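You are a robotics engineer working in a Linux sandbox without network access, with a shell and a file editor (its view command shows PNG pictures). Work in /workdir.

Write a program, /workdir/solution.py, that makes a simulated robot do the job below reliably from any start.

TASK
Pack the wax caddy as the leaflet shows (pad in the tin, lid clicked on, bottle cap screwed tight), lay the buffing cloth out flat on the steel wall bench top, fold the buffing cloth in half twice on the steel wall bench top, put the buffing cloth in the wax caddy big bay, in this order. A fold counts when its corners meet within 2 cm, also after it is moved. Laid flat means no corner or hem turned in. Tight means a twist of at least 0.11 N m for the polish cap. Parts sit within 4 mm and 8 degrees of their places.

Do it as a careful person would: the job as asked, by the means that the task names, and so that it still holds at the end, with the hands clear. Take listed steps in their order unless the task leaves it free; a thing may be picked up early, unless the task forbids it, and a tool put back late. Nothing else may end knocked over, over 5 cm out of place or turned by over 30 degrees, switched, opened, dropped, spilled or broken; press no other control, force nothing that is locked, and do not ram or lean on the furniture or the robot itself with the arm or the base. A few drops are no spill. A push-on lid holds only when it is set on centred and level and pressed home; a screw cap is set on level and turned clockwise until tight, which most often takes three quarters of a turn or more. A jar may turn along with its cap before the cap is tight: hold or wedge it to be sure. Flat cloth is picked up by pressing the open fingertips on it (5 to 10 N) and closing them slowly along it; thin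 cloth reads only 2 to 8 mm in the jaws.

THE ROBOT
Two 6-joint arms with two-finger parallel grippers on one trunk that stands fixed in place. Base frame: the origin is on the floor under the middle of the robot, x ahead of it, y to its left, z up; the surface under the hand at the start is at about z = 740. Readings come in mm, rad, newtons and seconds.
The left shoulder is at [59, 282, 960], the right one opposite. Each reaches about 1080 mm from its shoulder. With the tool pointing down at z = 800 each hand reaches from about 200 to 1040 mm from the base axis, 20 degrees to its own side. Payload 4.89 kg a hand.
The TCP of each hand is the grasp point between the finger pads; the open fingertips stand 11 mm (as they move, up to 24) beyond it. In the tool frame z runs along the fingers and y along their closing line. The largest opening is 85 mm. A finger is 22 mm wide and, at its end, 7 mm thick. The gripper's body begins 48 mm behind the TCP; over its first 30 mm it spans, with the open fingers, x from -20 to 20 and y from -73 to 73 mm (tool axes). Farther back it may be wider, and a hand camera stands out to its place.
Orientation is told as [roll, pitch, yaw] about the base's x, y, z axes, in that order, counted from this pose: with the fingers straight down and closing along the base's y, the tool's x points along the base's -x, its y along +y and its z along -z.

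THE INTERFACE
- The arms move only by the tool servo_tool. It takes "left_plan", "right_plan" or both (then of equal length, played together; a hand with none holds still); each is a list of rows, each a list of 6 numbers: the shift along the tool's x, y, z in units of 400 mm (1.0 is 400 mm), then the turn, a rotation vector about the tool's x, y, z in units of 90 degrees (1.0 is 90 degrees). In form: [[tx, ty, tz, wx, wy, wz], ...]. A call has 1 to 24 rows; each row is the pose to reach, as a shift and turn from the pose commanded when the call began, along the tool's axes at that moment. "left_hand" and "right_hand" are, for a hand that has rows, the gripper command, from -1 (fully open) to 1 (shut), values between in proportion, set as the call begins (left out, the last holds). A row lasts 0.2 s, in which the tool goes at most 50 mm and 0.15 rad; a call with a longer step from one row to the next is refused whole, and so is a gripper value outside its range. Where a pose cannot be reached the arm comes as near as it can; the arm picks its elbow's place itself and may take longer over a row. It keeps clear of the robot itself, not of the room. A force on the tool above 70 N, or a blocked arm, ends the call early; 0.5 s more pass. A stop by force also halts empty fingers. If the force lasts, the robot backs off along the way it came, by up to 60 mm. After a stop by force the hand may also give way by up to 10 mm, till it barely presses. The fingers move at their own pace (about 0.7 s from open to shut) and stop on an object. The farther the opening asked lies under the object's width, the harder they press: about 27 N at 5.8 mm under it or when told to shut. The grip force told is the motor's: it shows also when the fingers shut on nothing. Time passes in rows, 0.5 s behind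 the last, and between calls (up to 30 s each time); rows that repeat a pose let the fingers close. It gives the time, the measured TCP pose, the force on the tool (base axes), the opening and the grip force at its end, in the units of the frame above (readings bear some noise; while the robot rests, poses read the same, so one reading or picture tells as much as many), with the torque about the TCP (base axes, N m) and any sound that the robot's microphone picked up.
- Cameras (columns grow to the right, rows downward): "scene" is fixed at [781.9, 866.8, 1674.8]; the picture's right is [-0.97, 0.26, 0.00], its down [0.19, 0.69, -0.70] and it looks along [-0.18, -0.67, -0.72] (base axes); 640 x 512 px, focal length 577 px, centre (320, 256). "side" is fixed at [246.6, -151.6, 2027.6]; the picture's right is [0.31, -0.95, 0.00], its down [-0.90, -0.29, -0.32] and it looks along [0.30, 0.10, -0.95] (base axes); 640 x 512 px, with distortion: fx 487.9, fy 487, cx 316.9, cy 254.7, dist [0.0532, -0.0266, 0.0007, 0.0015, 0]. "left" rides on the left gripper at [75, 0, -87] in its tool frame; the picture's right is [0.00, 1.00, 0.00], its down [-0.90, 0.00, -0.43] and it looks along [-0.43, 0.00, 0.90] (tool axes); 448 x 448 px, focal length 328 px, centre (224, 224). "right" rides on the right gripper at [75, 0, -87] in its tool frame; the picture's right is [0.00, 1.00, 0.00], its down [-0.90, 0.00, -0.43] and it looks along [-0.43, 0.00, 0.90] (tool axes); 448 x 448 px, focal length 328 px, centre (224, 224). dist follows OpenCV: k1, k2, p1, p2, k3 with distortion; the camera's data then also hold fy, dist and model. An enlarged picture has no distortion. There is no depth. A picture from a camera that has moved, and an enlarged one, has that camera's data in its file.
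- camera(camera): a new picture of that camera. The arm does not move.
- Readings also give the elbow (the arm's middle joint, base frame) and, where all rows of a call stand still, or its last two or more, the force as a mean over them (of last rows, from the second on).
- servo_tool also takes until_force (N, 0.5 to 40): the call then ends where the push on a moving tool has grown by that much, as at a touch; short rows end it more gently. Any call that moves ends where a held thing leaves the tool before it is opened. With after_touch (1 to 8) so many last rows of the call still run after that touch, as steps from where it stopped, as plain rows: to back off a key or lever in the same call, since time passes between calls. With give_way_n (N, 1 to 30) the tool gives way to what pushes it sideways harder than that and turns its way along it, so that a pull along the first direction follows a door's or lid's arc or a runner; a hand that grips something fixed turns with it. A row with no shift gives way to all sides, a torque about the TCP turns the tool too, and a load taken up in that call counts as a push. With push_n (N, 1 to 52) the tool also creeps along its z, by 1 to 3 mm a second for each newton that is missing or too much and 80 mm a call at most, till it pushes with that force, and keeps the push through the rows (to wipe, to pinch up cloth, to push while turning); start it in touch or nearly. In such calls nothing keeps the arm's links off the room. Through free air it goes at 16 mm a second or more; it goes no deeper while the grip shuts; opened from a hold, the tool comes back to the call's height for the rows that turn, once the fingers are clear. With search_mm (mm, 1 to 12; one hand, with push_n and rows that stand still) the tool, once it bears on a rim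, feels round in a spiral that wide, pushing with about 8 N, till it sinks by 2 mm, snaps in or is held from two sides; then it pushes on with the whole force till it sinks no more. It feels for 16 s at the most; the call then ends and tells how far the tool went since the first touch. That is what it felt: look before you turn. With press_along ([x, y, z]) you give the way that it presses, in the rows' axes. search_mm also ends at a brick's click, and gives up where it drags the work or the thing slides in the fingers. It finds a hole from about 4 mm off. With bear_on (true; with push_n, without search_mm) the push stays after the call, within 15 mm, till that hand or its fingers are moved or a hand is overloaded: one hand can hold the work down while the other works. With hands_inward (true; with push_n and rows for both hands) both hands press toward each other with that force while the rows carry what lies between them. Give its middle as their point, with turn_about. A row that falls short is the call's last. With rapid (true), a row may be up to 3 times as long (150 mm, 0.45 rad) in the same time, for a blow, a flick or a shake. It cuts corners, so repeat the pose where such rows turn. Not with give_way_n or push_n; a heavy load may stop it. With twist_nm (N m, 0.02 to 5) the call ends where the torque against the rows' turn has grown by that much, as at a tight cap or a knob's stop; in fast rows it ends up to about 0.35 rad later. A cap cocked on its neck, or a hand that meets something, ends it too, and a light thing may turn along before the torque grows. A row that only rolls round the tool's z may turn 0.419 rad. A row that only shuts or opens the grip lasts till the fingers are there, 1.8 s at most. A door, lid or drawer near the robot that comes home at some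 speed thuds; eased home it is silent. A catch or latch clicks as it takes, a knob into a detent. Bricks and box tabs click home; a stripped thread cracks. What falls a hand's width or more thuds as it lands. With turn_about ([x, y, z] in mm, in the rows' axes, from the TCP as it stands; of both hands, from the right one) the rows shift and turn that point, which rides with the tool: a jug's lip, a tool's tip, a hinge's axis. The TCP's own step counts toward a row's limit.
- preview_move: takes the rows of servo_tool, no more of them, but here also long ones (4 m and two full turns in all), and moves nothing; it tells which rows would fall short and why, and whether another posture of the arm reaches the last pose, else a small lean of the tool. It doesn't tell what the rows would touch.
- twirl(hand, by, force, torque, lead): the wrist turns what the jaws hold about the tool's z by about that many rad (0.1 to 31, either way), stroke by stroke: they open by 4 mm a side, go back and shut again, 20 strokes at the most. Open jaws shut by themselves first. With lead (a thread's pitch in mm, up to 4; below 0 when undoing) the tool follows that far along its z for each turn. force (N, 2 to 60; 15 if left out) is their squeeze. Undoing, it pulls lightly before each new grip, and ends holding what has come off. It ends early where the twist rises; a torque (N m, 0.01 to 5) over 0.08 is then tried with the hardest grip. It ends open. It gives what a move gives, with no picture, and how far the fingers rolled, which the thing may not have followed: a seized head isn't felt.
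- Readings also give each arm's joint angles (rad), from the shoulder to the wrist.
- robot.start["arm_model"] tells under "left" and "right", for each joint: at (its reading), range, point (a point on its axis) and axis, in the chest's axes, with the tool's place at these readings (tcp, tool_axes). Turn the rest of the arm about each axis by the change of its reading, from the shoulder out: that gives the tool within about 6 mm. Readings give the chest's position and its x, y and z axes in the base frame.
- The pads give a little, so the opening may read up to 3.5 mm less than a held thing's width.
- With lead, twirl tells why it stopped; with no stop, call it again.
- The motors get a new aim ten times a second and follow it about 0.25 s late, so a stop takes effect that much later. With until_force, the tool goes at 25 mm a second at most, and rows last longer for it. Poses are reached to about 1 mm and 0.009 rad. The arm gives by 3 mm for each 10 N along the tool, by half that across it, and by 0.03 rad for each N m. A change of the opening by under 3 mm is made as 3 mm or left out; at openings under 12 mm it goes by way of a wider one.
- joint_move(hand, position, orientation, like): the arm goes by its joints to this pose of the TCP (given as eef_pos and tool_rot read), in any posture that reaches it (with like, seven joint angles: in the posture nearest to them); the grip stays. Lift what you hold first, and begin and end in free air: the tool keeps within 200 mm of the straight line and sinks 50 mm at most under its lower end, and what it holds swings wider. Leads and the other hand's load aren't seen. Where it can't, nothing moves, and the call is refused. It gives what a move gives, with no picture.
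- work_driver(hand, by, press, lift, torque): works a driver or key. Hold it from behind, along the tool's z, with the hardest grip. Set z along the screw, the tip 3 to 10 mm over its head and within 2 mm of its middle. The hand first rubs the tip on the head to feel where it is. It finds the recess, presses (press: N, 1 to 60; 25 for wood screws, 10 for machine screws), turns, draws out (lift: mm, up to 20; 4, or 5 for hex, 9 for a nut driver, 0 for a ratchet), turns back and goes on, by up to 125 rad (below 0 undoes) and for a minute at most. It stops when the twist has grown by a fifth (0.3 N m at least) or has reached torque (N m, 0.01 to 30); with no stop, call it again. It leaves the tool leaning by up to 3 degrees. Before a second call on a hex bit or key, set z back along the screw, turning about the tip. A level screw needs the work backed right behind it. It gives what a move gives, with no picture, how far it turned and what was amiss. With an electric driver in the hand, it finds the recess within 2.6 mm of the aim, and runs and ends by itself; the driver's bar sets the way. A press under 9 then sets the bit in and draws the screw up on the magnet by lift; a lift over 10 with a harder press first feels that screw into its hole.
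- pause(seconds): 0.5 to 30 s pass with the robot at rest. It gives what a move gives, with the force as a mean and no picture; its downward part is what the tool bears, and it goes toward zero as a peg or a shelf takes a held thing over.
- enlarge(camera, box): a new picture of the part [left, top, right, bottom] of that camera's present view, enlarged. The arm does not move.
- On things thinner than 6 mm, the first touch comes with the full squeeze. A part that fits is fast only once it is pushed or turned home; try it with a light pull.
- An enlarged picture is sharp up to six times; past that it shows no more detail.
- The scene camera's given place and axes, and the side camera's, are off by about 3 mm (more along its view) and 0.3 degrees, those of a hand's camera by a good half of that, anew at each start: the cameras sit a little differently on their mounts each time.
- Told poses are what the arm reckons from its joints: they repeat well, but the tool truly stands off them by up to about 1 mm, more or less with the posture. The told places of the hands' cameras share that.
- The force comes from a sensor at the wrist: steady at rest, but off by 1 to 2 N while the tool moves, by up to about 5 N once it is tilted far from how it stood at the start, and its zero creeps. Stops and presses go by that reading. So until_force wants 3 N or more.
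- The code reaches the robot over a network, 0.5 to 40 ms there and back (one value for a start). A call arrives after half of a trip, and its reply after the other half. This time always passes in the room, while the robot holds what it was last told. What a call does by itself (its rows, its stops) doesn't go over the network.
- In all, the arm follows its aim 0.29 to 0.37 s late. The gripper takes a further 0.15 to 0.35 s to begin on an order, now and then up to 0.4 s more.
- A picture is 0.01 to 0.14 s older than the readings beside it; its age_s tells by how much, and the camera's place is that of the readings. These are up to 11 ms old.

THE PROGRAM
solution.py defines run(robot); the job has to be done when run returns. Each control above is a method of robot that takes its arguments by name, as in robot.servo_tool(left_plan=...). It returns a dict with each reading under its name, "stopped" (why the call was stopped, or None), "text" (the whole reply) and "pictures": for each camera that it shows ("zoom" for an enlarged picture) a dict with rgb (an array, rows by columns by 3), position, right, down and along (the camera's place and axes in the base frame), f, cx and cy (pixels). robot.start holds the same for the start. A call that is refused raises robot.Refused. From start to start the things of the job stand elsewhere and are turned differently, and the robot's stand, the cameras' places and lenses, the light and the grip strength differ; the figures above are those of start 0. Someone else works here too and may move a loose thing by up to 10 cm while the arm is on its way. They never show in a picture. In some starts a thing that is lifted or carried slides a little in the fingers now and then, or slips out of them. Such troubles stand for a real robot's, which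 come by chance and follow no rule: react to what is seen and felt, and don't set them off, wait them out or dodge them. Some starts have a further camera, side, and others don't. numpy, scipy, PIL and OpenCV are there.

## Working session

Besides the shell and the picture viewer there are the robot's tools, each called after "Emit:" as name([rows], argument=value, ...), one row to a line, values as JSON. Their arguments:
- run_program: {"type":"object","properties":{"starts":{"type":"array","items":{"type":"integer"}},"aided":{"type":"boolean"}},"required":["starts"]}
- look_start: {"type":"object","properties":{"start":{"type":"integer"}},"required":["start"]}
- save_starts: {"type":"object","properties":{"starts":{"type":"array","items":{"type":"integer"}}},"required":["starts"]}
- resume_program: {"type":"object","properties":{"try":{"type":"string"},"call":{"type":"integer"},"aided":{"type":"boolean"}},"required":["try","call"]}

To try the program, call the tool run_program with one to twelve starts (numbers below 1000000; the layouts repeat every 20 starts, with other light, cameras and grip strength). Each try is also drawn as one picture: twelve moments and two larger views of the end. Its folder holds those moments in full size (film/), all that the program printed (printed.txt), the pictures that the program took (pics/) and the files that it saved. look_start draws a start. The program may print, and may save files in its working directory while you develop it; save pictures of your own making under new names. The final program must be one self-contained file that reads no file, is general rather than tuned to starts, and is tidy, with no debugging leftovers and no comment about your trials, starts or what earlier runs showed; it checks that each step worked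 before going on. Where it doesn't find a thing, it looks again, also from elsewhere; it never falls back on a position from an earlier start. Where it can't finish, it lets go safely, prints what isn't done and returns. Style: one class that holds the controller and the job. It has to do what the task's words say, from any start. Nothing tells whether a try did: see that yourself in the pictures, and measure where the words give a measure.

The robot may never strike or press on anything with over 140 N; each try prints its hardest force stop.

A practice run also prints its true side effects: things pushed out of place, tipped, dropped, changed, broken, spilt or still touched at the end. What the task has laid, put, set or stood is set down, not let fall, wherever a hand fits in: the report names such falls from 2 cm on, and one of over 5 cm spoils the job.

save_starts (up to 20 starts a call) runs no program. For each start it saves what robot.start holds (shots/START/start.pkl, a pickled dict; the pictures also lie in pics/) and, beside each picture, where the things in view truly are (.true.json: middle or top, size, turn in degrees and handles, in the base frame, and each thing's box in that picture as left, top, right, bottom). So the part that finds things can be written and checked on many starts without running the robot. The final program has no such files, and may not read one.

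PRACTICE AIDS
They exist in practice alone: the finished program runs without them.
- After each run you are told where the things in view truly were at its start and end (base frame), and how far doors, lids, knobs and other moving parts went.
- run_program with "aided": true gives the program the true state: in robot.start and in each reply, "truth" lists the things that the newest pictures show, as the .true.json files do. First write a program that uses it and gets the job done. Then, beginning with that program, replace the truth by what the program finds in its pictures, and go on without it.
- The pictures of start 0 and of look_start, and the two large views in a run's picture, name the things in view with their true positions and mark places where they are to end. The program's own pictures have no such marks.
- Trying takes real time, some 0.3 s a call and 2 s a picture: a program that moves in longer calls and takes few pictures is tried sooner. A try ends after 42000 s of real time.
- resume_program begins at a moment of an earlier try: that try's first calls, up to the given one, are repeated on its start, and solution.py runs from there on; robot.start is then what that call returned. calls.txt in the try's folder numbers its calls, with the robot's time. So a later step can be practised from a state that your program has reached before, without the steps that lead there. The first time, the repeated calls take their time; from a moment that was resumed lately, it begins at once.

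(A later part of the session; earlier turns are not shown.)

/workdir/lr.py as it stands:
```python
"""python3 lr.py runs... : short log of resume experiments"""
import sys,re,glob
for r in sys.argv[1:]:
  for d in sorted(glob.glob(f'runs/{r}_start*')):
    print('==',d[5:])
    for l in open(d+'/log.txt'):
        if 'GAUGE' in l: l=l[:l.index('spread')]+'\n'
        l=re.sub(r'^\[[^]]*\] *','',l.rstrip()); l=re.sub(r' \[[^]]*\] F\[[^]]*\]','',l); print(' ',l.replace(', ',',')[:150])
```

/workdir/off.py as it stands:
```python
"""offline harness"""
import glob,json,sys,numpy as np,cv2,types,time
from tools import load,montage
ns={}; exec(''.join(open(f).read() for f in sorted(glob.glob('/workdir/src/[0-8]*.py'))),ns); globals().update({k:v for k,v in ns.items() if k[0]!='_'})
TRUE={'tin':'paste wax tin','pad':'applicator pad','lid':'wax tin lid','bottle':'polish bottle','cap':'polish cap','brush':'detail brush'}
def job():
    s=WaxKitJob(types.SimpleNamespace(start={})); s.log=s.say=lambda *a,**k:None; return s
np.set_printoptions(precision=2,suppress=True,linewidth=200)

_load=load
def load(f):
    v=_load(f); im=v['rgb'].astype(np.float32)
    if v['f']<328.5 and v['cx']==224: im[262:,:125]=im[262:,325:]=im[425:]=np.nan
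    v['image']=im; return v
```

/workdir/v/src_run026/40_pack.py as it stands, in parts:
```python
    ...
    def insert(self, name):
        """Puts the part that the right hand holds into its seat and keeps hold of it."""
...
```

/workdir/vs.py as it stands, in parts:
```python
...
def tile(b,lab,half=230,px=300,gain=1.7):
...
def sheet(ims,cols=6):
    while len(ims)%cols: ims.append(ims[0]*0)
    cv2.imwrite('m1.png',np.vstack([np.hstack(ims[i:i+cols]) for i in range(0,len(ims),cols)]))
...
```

```bash
cd /workdir; cat mock2.py; cat mock3.py; cat vs.py; cat lg.py
```

```text
"""smoke test: mock robot, vision of parts by truth, cloth pictures replayed from run 014"""
import sys,inspect,random
src=open('/workdir/mock.py').read().split("os.makedirs")[0]; exec(src)
sys.path.insert(0,'/workdir'); from off import load,TRUE
os.makedirs('/tmp/mock',exist_ok=True); os.chdir('/tmp/mock'); os.system('rm -f *')
ns=runpy.run_path('/workdir/solution.py'); J=ns['WaxKitJob']; g=J.pose.__globals__
r=Robot(0); T={t['name']:t for t in r.st['truth']}
SEQ=sys.argv[1].split(',') if len(sys.argv)>1 else ['0/a0','0/b','0/c0','0/d0','1/c1','1/c2','1/d2']; GS=['1/d2','1/f1','1/f2','1/f3']; st={'v':-1,'i':0,'g':-1}
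def picture(s,hand,around=None,half=None):
    fn=[f.function for f in inspect.stack()[1:4]]
    if 'spot_cloth' in fn: st['v']+=1; st['i']=0
    if 'spot_cloth' in fn or 'view_cloth' in fn:
        st['i']+=1; return load('/workdir/runs/014_start%s_%d'%(SEQ[min(st['v'],len(SEQ)-1)],st['i']-1))
    if 'gauge' in fn: st['g']+=1; return load('/workdir/runs/014_start%s_0'%GS[min(3,st['g']//2)])
    return load('/workdir/runs/014_start0/a0_0')
J.picture=picture
def survey(s,names):
    c=np.array(T['wax caddy']['centre'][:2]); s.caddy={k:c+v for k,v in g['CADDY'].items()}
    L=T['leaflet']; s.leaflet=np.array(L['centre'][:2])+s.turned([[-96.5,-210],[-96.5,210]],np.radians(L['yaw']+90))
    C=np.array(T['buffing cloth']['corners'])[:,:2]; s.cloth=np.vstack([np.linspace(C[i],C[(i+1)%4],150) for i in range(4)])
    for n in names: s.loose[n]=np.array(T[TRUE[n]]['centre'][:2])
J.survey=survey
def fit(s,pic,name,xy,z): s.last=1; return np.array([*xy,10.])
J.fit_circle=fit
J.find_part=lambda s,v,n,lo,hi:np.array(T[TRUE[n]]['centre'][:2])
GG={'n':0}
def gauge(s,hand,around,half):
    n=GG['n']; GG['n']+=1
    sz=np.array([(297,297),(302,151),(154,155),(154,155)][min(n,3)],float); c=np.array(s.work if n<3 else s.caddy['bay'])+(3,2)
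    if n==0: c=c+(30,20)
    s.fly({hand: s.detour(hand, s.eye(c, 400, yaw=-np.pi/2), 900)})
    C=c+np.array([[1,1],[-1,1],[-1,-1],[1,-1]])*sz/2; s.cloth=np.vstack([np.linspace(C[i],C[(i+1)%4],150) for i in range(4)])
    return (C+np.roll(C,-1,0))/2,sz
J.gauge=gauge
_sp=J.spot_cloth
J.spot_cloth=lambda s,h,a,half: _sp(s,h,a,half) if h=='left' else (None,a)
_so=r.servo_tool
def servo(**k):
    if k.get('until_force')==3: k={a:([[v*.3 for v in row] for row in b] if a.endswith('plan') else b) for a,b in k.items()}
    o=_so(**k)
    if k.get('push_n')==48: o['right_wrist_torque']=[0,0,.2]; 
    if k.get('push_n')==30: o['text']='heard: snap'
    return o
r.servo_tool=servo
ns['run'](r); print('mock ok',r.n,'calls',round(r.st['t']),'s')
"""smoke test of a resume experiment: python3 mock3.py start"""
import sys,shutil
src=open('/workdir/mock.py').read().split("os.makedirs")[0]; exec(src)
k=int(sys.argv[1]); d='/tmp/mock_start%d'%k; os.makedirs(d,exist_ok=True); os.chdir(d); os.system('rm -f *')
keep=open('/workdir/variants.txt').read()
r=Robot(k%20)
for h,p in (('left',[620,-24,764]),('right',[345,-24,764])):
    r.st[h+'_eef_pos']=p; r.st[h+'_tool_rot']=[0,0,0]; r.start[h+'_eef_pos']=p
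try: runpy.run_path('/workdir/solution.py')['run'](r); print('mock ok',r.n,'calls',round(r.st['t']),'s')
finally: open('/workdir/variants.txt','w').write(keep)
"""python3 vs.py run start[:first[:last[:step]]] ... : plan views of the cloth at each VIEW"""
from off import *
import re
def tile(b,lab,half=230,px=300,gain=1.7):
    v=load(b); s=job(); T=v['known'].get('buffing cloth') if 'known' in v else v['cloth']; m=np.array(T['centre'][:2]); p=2*half/px
    pts=s.grid(m-half,m+half,p)[:px,:px]; im=np.nan_to_num(s.sample(v,pts,741))
    g=im.mean(-1); mask=s.tint(cv2.GaussianBlur(im,(0,0),1),'purple')>.5
    g=cv2.GaussianBlur(g,(0,0),.7); mu=np.median(g[mask]) if mask.any() else 100
    o=np.where(mask,np.clip(150+(g/mu-1)*420,0,255),255).astype(np.uint8); im=cv2.cvtColor(o,cv2.COLOR_GRAY2BGR)
    for i,c in enumerate(T['own_corners']):
        q=((np.array(c[:2])-(m-half))/p).astype(int); cv2.circle(im,(int(q[1]),int(q[0])),3,(0,0,255),1); cv2.putText(im,'%d'%i+(':%d'%(c[2]-740) if c[2]>743 else ''),(int(q[1])+3,int(q[0])+12),0,.4,(0,0,255),1)
    cv2.putText(im,lab,(3,12),0,.42,(200,0,0),1); cv2.rectangle(im,(0,0),(px-1,px-1),(0,0,0),1); return im
def sheet(ims,cols=6):
    while len(ims)%cols: ims.append(ims[0]*0)
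    cv2.imwrite('m1.png',np.vstack([np.hstack(ims[i:i+cols]) for i in range(0,len(ims),cols)]))
if __name__=='__main__':
    ims=[]
    for a in sys.argv[2:]:
        k,*sl=a.split(':'); d=f'runs/{sys.argv[1]}_start{k}'; L=open(d+'/log.txt').read().split('\n'); V=[]
        for i,l in enumerate(L):
            m=re.search(r'VIEW p(\d+) ([\d.]+)',l)
            if m:
                act=next((re.search('HOIST|SPREAD|HAUL|GAUGE|UNTUCK|FLIP|TUG',x).group(0) for x in L[i+1:i+6] if re.search('HOIST|SPREAD|HAUL|GAUGE|UNTUCK|FLIP|TUG',x)),'')
                V.append((glob.glob(d+'/p%03d_*.png'%int(m.group(1)))[0],f'{k}/{len(V)} {m.group(2)} then {act}'))
        for b,lab in V[slice(*[int(x) if x else None for x in sl]) if sl else slice(None)]: ims.append(tile(b,lab))
    sheet(ims)
import sys,re
d=sys.argv[1]
for k in sys.argv[3:]:
    print('==',k)
    for l in open(f'runs/{d}_start{k}/log.txt'):
        if re.search(sys.argv[2],l):
            l=re.sub(r'^\[ *\d+ +([\d.]+)\]',lambda m:str(int(float(m.group(1)))),l.rstrip()); l=re.sub(r' F\[[^]]*\]','',l); l=re.sub(r'(\d)\.\d([,\]])',r'\1\2',l); l=l.replace('array(','').replace('.]','').replace(', ',',')
            print(l[:200])
```

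```bash
cd /workdir; python3 lr.py 043; python3 lr.py 042 | tail -40; ls runs | tr '\n' ' '
```

```text
== 043_start9
  VAR op=12
  origin [389.9 -64.3 740. ]
  fold1 spread 301 [[389,84,742],[685,85,745],[690,83,742],[394,81,741]] 763.0
  uC,vC 1.5986167498478494 146.7529725197232
  before | l o44.2 g0.1 | r o2.6 g42.9
  before spread 301 [[389,82,742],[685,85,745],[690,83,742],[394,79,741]] 791.0
  under | l o44.2 g0.1 | r o2.6 g42.6
  under spread 301 [[389,82,742],[685,85,745],[690,83,742],[393,78,741]] 791.0
  SHORT left 1 0.01 [0.923,0.799,0.0,2.241,3.662,2.227,-0.871] stopped in row 4 (left hand): the held thing left the tool; the commanded pose is now the
  SHORT right 1 0.0 [0.119,0.56,0.0,2.478,3.185,0.709,0.187] stopped in row 4 (left hand): the held thing left the tool; the commanded pose is now the m
  narrow | l o12.2 g0.0 | r o2.6 g43.0
  narrow spread 300 [[387,83,742],[682,84,745],[687,82,742],[391,78,741]] 783.0
  corner | l o12.2 g0.0 | r o2.6 g42.5
  corner spread 293 [[395,84,763],[682,84,745],[687,82,742],[401,85,757]] 771.0
  caught | l o2.6 g42.4 | r o2.6 g42.9
  caught spread 290 [[398,84,768],[682,84,745],[687,82,742],[404,84,761]] 771.0
  lu,lv 19.197678884468083 21.405136233063587
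  dragged | l o2.6 g42.7 | r o2.6 g42.7
  dragged spread 286 [[328,83,778],[605,99,745],[611,97,742],[331,84,770]] 782.0
  over | l o2.6 g42.7 | r o2.6 g42.5
  over spread 214 [[462,91,900],[601,100,745],[606,98,742],[461,91,892]] 900.0
  fore | l o2.6 g42.1 | r o2.6 g42.6
  fore spread 149 [[533,98,872],[601,100,745],[606,98,742],[530,98,865]] 872.0
  coming | l o2.6 g42.6 | r o2.6 g42.7
  coming spread 86 [[572,98,821],[601,99,745],[606,98,742],[568,98,816]] 821.0
  laid | l o2.6 g42.8 | r o2.6 g43.1
  laid spread 32 [[596,99,769],[607,94,746],[613,93,743],[591,99,765]] 769.0
  FOLD2 spread 15 [[622,93,751],[609,95,745],[615,93,742],[611,99,755]] 760.0
== 042_start9
  VAR op=6
  origin [389.7 -63.4 740. ]
  fold1 spread 301 [[389,86,742],[685,85,745],[690,83,742],[394,83,741]] 762.0
  uC,vC 1.8462316181091865 147.9218930713654
  before | l o44.5 g0.0 | r o2.6 g42.8
  before spread 301 [[389,83,742],[685,85,745],[690,83,742],[394,80,741]] 791.0
  under | l o44.5 g0.1 | r o2.6 g43.1
  under spread 301 [[389,83,742],[685,85,745],[690,83,742],[393,79,741]] 791.0
  narrow | l o5.8 g0.7 | r o2.6 g43.4
  narrow spread 300 [[386,82,742],[681,84,745],[686,81,742],[391,77,741]] 783.0
  SHORT left 11 0.0 [0.838,0.82,0.0,2.365,3.855,2.175,-0.948] stopped in row 6 (left hand): the held thing left the tool; the commanded pose is now the 
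  SHORT right 1 0.0 [0.108,0.59,0.0,2.484,3.197,0.705,0.166] stopped in row 6 (left hand): the held thing left the tool; the commanded pose is now the m
  corner | l o5.8 g0.0 | r o2.6 g42.7
  corner spread 293 [[393,88,757],[681,84,745],[686,81,742],[399,87,749]] 772.0
  caught | l o2.6 g42.8 | r o2.6 g42.7
  caught spread 287 [[400,88,766],[681,84,745],[686,81,742],[400,87,752]] 772.0
  lu,lv 16.11483694751323 33.89793686787715
  over | l o2.6 g42.8 | r o2.6 g43.0
  over spread 216 [[530,85,895],[677,85,745],[683,83,742],[526,84,886]] 896.0
  coming | l o2.6 g42.6 | r o2.6 g42.4
  coming spread 129 [[602,83,842],[677,85,745],[683,83,742],[595,83,836]] 844.0
  laid | l o2.6 g43.1 | r o2.6 g42.7
  laid spread 31 [[679,84,764],[689,83,745],[694,81,742],[671,85,762]] 768.0
  SHORT left 41 0.01 [0.274,1.452,0.0,0.019,0.696,1.384,-1.372] None
  SHORT right 28 0.02 [0.014,0.682,0.0,1.815,2.512,0.712,2.815] None
  FOLD2 spread 17 [[688,78,745],[688,83,744],[694,81,742],[679,81,750]] 757.0
002_start0 003_start0 004_start0 005_start0 006_start0 007_start0 008_start0 009_start0 010_start0 011_start0 012_start14 012_start17 012_start18 012_start6 013_start0 013_start1 013_start10 013_start13 013_start14 013_start2 013_start3 013_start4 013_start5 013_start6 013_start8 013_start9 014_start0 014_start1 014_start10 014_start13 014_start17 014_start2 014_start3 014_start4 014_start5 014_start6 014_start8 014_start9 015_start9 016_start9 017_start9 018_start20 018_start22 018_start25 018_start27 018_start29 018_start31 018_start32 018_start33 018_start34 018_start35 018_start38 018_start39 019_start40 019_start41 019_start42 019_start43 019_start44 019_start45 019_start46 019_start47 019_start48 019_start49 019_start50 019_start51 020_start9 021_start9 022_start9 023_start9 024_start9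 025_start9 026_start52 026_start53 026_start54 026_start55 026_start56 026_start57 026_start58 026_start59 026_start60 026_start61 026_start62 026_start63 027_start9 028_start9 029_start60 030_start60 031_start60 032_start60 033_start60 034_start60 035_start60 036_start60 037_start9 038_start9 039_start9 040_start9 041_start9 042_start9 043_start9 
```

```bash
cd /workdir; python3 vs.py 026 52:0:6 53:0:6 54:0:6 55:0:6 56:0:6; cp m1.png m2.png; python3 vs.py 026 57:0:6 58:0:6 59:0:6 60:0:6 61:0:6; cat exps/v2.py | head -150
```

```text
def cloth_points(s,pic):
    im=cv2.GaussianBlur(pic['rgb'],(3,3),0).astype(int); m=(im[...,2]-im[...,1]>18)&(im[...,0]-im[...,1]>4)&(im[...,2]>1.25*im[...,1])&(im[...,0]>1.12*im[...,1])
    n,lab,st,_=cv2.connectedComponentsWithStats(m.astype(np.uint8)); m=lab==1+np.argmax(st[1:,4])
    v,u=np.nonzero(m); return s.unproject(pic,np.c_[u,v],742)
def eye(s,xy,dx,dy,H):
    p=np.array([0,0,0,-np.arctan2(dy,H),.235+np.arctan2(dx,H),0]); p[:3]=np.array([xy[0]+dx,xy[1]+dy,740+H])-s.axes(p)@[75,0,-87]; return p
def shot(s,hand,name,xy,half):
    R=s.axes(s.pose(hand)); cam=dict(position=s.pose(hand)[:3]+R@[75,0,-87],right=R@[0,1,0],down=R@[-.902,0,-.431],along=R@[-.431,0,.902],f=328,cx=224,cy=224)
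    c=s.project(cam,[*xy,740]); r=min(223,half*328/np.linalg.norm(cam['position']-[*xy,740])); c=np.clip(c,r,448-r)
    pic=s.picture(hand,[c[0]-r,c[1]-r,c[0]+r,c[1]+r]); s.keep(name,pic); return pic
def look(s,name,xy,hand='left',multi=True,half=230):
    other='right' if hand=='left' else 'left'
    s.fly({hand:[s.raised(hand,900),eye(s,xy,0,0,520)],other:[s.raised(other,900),s.at([450,380*SIDE[other]],1000,0)]},{hand:85})
    P=cloth_points(s,shot(s,hand,name+'_0',xy,half+60)); c=(P.min(0)+P.max(0))/2
    if multi:
        for i,(dx,dy) in enumerate([(-190,0),(0,-190),(190,0),(0,190)]):
            s.fly({hand:[eye(s,c,dx,dy,410)]}); shot(s,hand,f'{name}_{i+1}',c,half)
    return P,s.corners(name)
def held(s,hands): return all(s.opening(h)>.7 for h in hands)
def touch(s,spots,g,n=7):
    s.fly({h:[s.at(xy,max(900,min(s.pose(h)[2],950)),yaw),s.at(xy,820,yaw)] for h,(xy,yaw) in spots.items()},{h:g for h in spots})
    s.follow({h:[s.at(xy,744+s.tip(g),yaw)] for h,(xy,yaw) in spots.items()},step=25)
    s.stand({h:g for h in spots},rows=3,push_n=n)
def pinch(s,spots,g):
    touch(s,spots,g); s.log('spots',{h:(xy.round(),round(float(np.degrees(y)))) for h,(xy,y) in spots.items()},g)
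    s.stand({h:0 for h in spots},rows=2,push_n=7); s.say('shut')
    if held(s,spots): return True
    s.stand({h:g for h in spots},rows=2,push_n=4); s.follow({h:[s.raised(h,830)] for h in spots},step=25); return False
def rot(v,a): return np.array([[np.cos(a),-np.sin(a)],[np.sin(a),np.cos(a)]])@v
def ang(v): return np.arctan2(v[1],v[0])
def tilted(s,tipxy,tipz,yaw,towards,tilt):
    """fingertips at the point, fingers leaning so that they point towards this horizontal direction"""
    R=Rotation.from_rotvec(np.array([towards[1],-towards[0],0])*tilt)*Rotation.from_euler('z',yaw)
    e=R.as_euler('xyz'); e[2]=yaw+s.wrap(e[2]-yaw)
    return np.array([*(np.array([*tipxy,tipz])-R.apply([0,0,-24.3])),*e])
def exposure(s,P,C):
    out=[]
    for c in C:
        d=np.linalg.norm(P-c[:2],axis=1); dens=max(1,(np.linalg.norm(P-P.mean(0),axis=1)<20).sum())
        f=(d<20).sum()/dens; b=s.unit(P[d<35].mean(0)-c[:2]) if (d<35).any() else np.array([1.,0])
        out.append((abs(f-.25)+max(0,c[2]-742)/60,b))
    return out
def order(a,b):
    k=lambda l,r:np.sum((l-ARM_BASE['left'])**2)+np.sum((r-ARM_BASE['right'])**2)
    return k(a,b)<k(b,a)
def spread(s,P,C,kind,yc):
    E=exposure(s,P,C); far=lambda i:max(0,120-np.linalg.norm(C[i,:2]-C[(i+1)%4,:2]))/50
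    i=min(range(4),key=lambda i:E[i][0]+E[(i+1)%4][0]+far(i)); j=(i+1)%4
    if not order(C[i,:2],C[j,:2]): i,j=j,i
    s.log('expo',[round(float(e[0]),2) for e in E],'pair',i,j,kind)
    a,b=C[i,:2],C[j,:2]; u=s.unit(a-b); n=np.array([u[1],-u[0]]); sg=1 if n@(E[i][1]+E[j][1])>0 else -1
    g=36; A,B=(16,30) if kind[0]=='P' else (30,12)
    spots={}
    for h,k in (('left',i),('right',j)):
        bis=E[k][1]; inward=rot(bis,-SIDE[h]*sg*np.pi/4); body=rot(bis,SIDE[h]*sg*np.pi/4)
        turn=ang(u)-np.pi/2; turn+=s.wrap(ang(body*sg)-turn)
        spots[h]=(C[k,:2]+inward*A+body*B,turn-(SIDE[h]*np.pi/2 if kind[0]=='P' else 0))
    if not pinch(s,spots,g): return None
    yaw={h:-SIDE[h]*np.pi/2 if kind[0]=='P' else 0 for h in HANDS}
    mid=(spots['left'][0]+spots['right'][0])/2; d=max(135,np.linalg.norm(spots['left'][0]-spots['right'][0])*.95); t0=s.wrap(ang(u)-np.pi/2)
    x0=s.bench[0]+60 if sg>0 else s.bench[0]-360
    def both(x,z,d,tilt=0): return {h:tilted(s,[x,yc+SIDE[h]*d/2],z,yaw[h],[-sg,0],tilt) for h in HANDS}
    up=[{h:s.at(mid+(np.array([s.bench[0]-150,yc])-mid)*f+rot([0,SIDE[h]*d/2],t0*(1-f)),z,yaw[h]+(spots[h][1]-yaw[h])*(1-f)) for h in HANDS} for f,z in ((0,860),(0,1060),(.33,1090),(.67,1090),(1,1090))]
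    s.follow({h:[w[h] for w in up] for h in HANDS},step=40); s.say('lifted')
    if held(s,HANDS):
        s.follow({h:[p] for h,p in both(s.bench[0]-150,1066,300).items()},step=5,until_force=3); s.say('taut')
    d=np.linalg.norm(s.pose('left')[:2]-s.pose('right')[:2]); s.log('width',d); d-=8
    t=.45 if kind=='Pt' else 0
    way=[both(x0,1066,d),both(x0,990,d),both(x0-sg*280,790,d,t),both(x0-sg*340,770,d,t),both(x0-sg*340,748 if t else 741,d,t)]
    s.follow({h:[w[h] for w in way] for h in HANDS},step=35); s.say('laid')
    if kind=='Pt':
        s.follow({h:[p] for h,p in both(x0-sg*352,756,d,t).items()},grips={h:30 for h in HANDS},step=4)
    else:
        s.stand({h:g+4 for h in HANDS},rows=3,push_n=5); s.say('open')
        sh={h:np.array([0,SIDE[h]*(g/2+5),0,0,0,0]) if kind=='Q' else np.array([-sg*(g/2+5),SIDE[h]*4,0,0,0,0]) for h in HANDS}
        s.follow({h:[s.pose(h)+sh[h]] for h in HANDS},step=6,push_n=5); s.say('spread')
    s.follow({h:[s.raised(h,830)] for h in HANDS},step=25)
    return np.array([x0-sg*210,yc]),sg
def haul(s,P,C,sg):
    """press on the trailing corners and drag back"""
    ends={h:P[np.argmax(P@[sg,SIDE[h]])] for h in HANDS}
    touch(s,{h:(ends[h]-np.array([sg,SIDE[h]])*20,0) for h in HANDS},10,5); s.say('on')
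    s.follow({h:[s.pose(h)+[sg*110,SIDE[h]*3,0,0,0,0]] for h in HANDS},step=12,push_n=5); s.say('hauled')
    s.follow({h:[s.raised(h,830)] for h in HANDS},step=25)
def fold(s,a,b,g,inset,length,centre,turn,lead,tilt):
    """a, b: ends of the fold line; turn: where the line ends up (0 = along y); lead: +-1 drag direction"""
    if turn==0 and a[1]<b[1] or turn!=0 and a[0]<b[0]: a,b=b,a
    u=s.unit(a-b); t0=ang(u)-np.pi/2; base={h:-SIDE[h]*np.pi/2 for h in HANDS}
    if turn: base={h:np.pi/2 for h in HANDS}
    spots={'left':(a-u*inset,t0+base['left']),'right':(b+u*inset,t0+base['right'])}
    if not pinch(s,spots,g): return False
    d=np.linalg.norm(a-b)-2*inset+1; mid=(a+b)/2; L=length/2-g/2; fw=rot([lead,0],turn)
    def both(c,z,t,tl=0): return {h:tilted(s,c+rot([0,SIDE[h]*d/2],t),z,t+base[h],-fw,tl) for h in HANDS}
    end=centre+fw*(length/4-g/2); st=end-fw*(L+30)
    way=[both(mid,740+L+25,t0),both(st,740+L+25,turn),both(st+fw*25,740+L-5,turn),both(end-fw*30,740+L*.35,turn,tilt),both(end,750 if tilt else 745,turn,tilt)]
    s.follow({h:[w[h] for w in way] for h in HANDS},step=25); s.say('folded')
    s.stand({h:24 for h in HANDS})
    s.follow({h:[s.pose(h)+[*(fw*12),25,0,0,0],s.pose(h)+[*(fw*12),80,0,0,0]] for h in HANDS},step=20); return True
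def run(robot):
    s=Dev(robot); s.sweep(); k=s.layout; yc=s.bench[1]+70
    kind=['Q','Pt','P'][k%3]; first=(k//3)%2; tilt=[0,.4][k%2]; s.log('variant',k,kind,first,tilt)
    c=np.array(s.T['buffing cloth']['centre'][:2])
    for attempt in range(3):
        P,C=look(s,f'a{attempt}',c,multi=attempt==0)
        if first==0:
            apex=P[np.argmax(P@s.unit([-.5,-.87]))]; b=s.unit(P[np.linalg.norm(P-apex,axis=1)<40].mean(0)-apex)
        else: apex=C[3,:2]; b=exposure(s,P,C)[3][1]
        yaw=s.wrap(ang(b)-np.pi/2,np.pi)
        if pinch(s,{'left':(apex+b*(36+8*attempt),yaw)},36): break
    if first==0:
        goal=np.array([s.bench[0]-270,yc-110]); s.move('left',s.raised('left',785),s.at(goal,785,yaw),s.at(goal,770,yaw),step=35); c=goal+[110,110]
    else:
        goal=np.array([s.bench[0]-330,yc-100]); fw=s.unit([-1,-.6]); y2=yaw+s.wrap(ang(-fw)-ang(b))
        s.move('left',s.raised('left',1130),s.at(goal-fw*420,1130,y2),s.at(goal-fw*400,1080,y2),s.at(goal-fw*50,790,y2),s.at(goal,770,y2),step=40); c=goal-fw*170
    s.say('brought'); s.stand({'left':46}); s.move('left',s.raised('left',830),step=25)
    P,C=look(s,'b',c)
    for it in range(4):
        r=spread(s,P,C,kind,yc)
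        if r is None: P,C=look(s,f'c{it}m',P.mean(0),multi=False); continue
        P,C=look(s,f'c{it}',r[0])
        if s.truth('buffing cloth')['lies_open']>.72:
            haul(s,P,C,r[1]); P,C=look(s,f'd{it}',r[0]+[r[1]*110,0])
        if s.truth('buffing cloth')['lies_open']>.94: break
    else: return
    M=[(C[i,:2]+C[(i+1)%4,:2])/2 for i in range(4)]; i=0 if abs(M[0][0]-M[2][0])>abs(M[1][0]-M[3][0]) else 1
    c=np.array([s.bench[0]-150,yc])
    if not fold(s,M[i],M[i+2],36,12,290,c,-np.pi/2,1,tilt): return
    P,C=look(s,'f1',c)
    x=(P[:,0].min()+P[:,0].max())/2; S=P[abs(P[:,0]-x)<15,1]
    if not fold(s,np.array([x,S.max()]),np.array([x,S.min()]),40,10,290,c,0,-1,tilt): return
    P,C=look(s,'f2',c,'right',half=140)
    y=(P[:,1].min()+P[:,1].max())/2; x=P[abs(P[:,1]-y)<15,0].min(); g,B=[(44,32),(50,14)][(k//2)%2]
    if not pinch(s,{'right':(np.array([x+B,y]),np.pi/2)},g): return
    bay=s.bench+[11,-335]; w=np.pi/2; end=bay+[-72+B,0]
    s.move('right',s.raised('right',930),s.at(end+[125,0],930,w),s.at(end+[115,0],880,w),s.at(end+[25,0],805,w),s.at(end,778,w),step=25); s.say('in bay')
    s.stand({'right':g}); s.move('right',s.raised('right',850),step=20)
    look(s,'f3',bay,'right',half=150)
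```

View /workdir/m2.png

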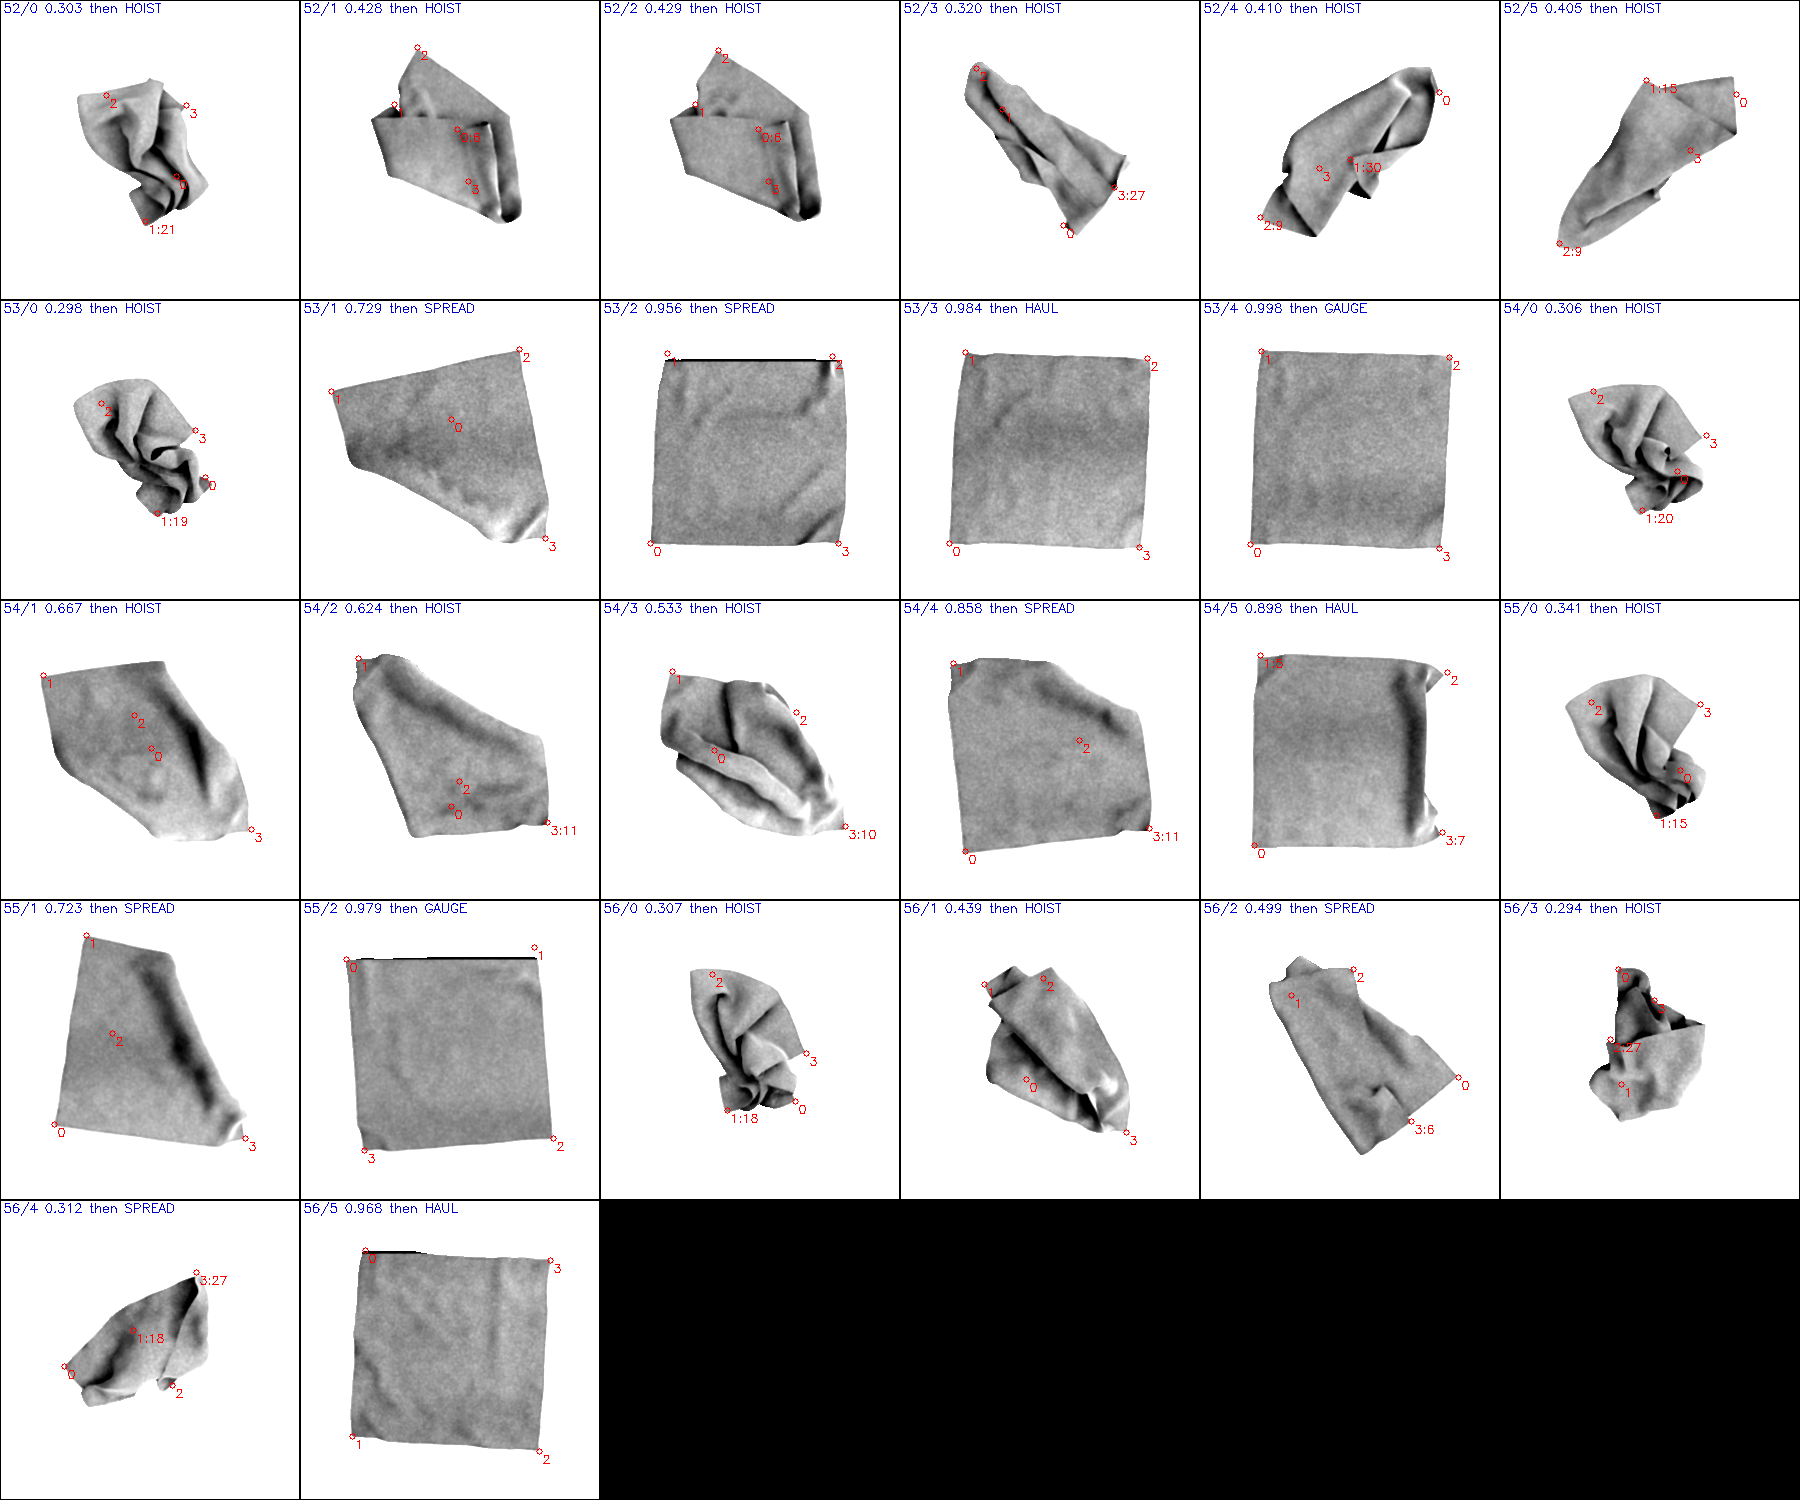

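```bash
cd /workdir; cat > v/s014.py <<'E'
import sys; sys.path.insert(0,'/workdir')
from vs import *
ims=[]
for k in sys.argv[1:]:
    row=[]
    for tag in ['b','c0','d0','c1','d1','c2','d2','c3','d3']:
        f=f'runs/014_start{k}/{tag}_0.png'
        if os.path.exists(f):
            try: row.append(tile(f,f'{k} {tag} {["Q","Pt","P"][int(k)%20%3]} {["drag","hoist"][(int(k)%20//3)%2]}',px=200))
            except Exception as e: print(k,tag,repr(e))
    row=row[:8]; ims+=row+[row[0]*0]*(8-len(row))
sheet(ims,8)
E
python3 v/s014.py 0 1 2 3 4 5 6 8 9 10 13 17
```

```text
Traceback (most recent call last):
  File "/workdir/v/s014.py", line 8, in <module>
    if os.path.exists(f):
       ^^
NameError: name 'os' is not defined. Did you mean: 'ns'? Or did you forget to import 'os'?
```

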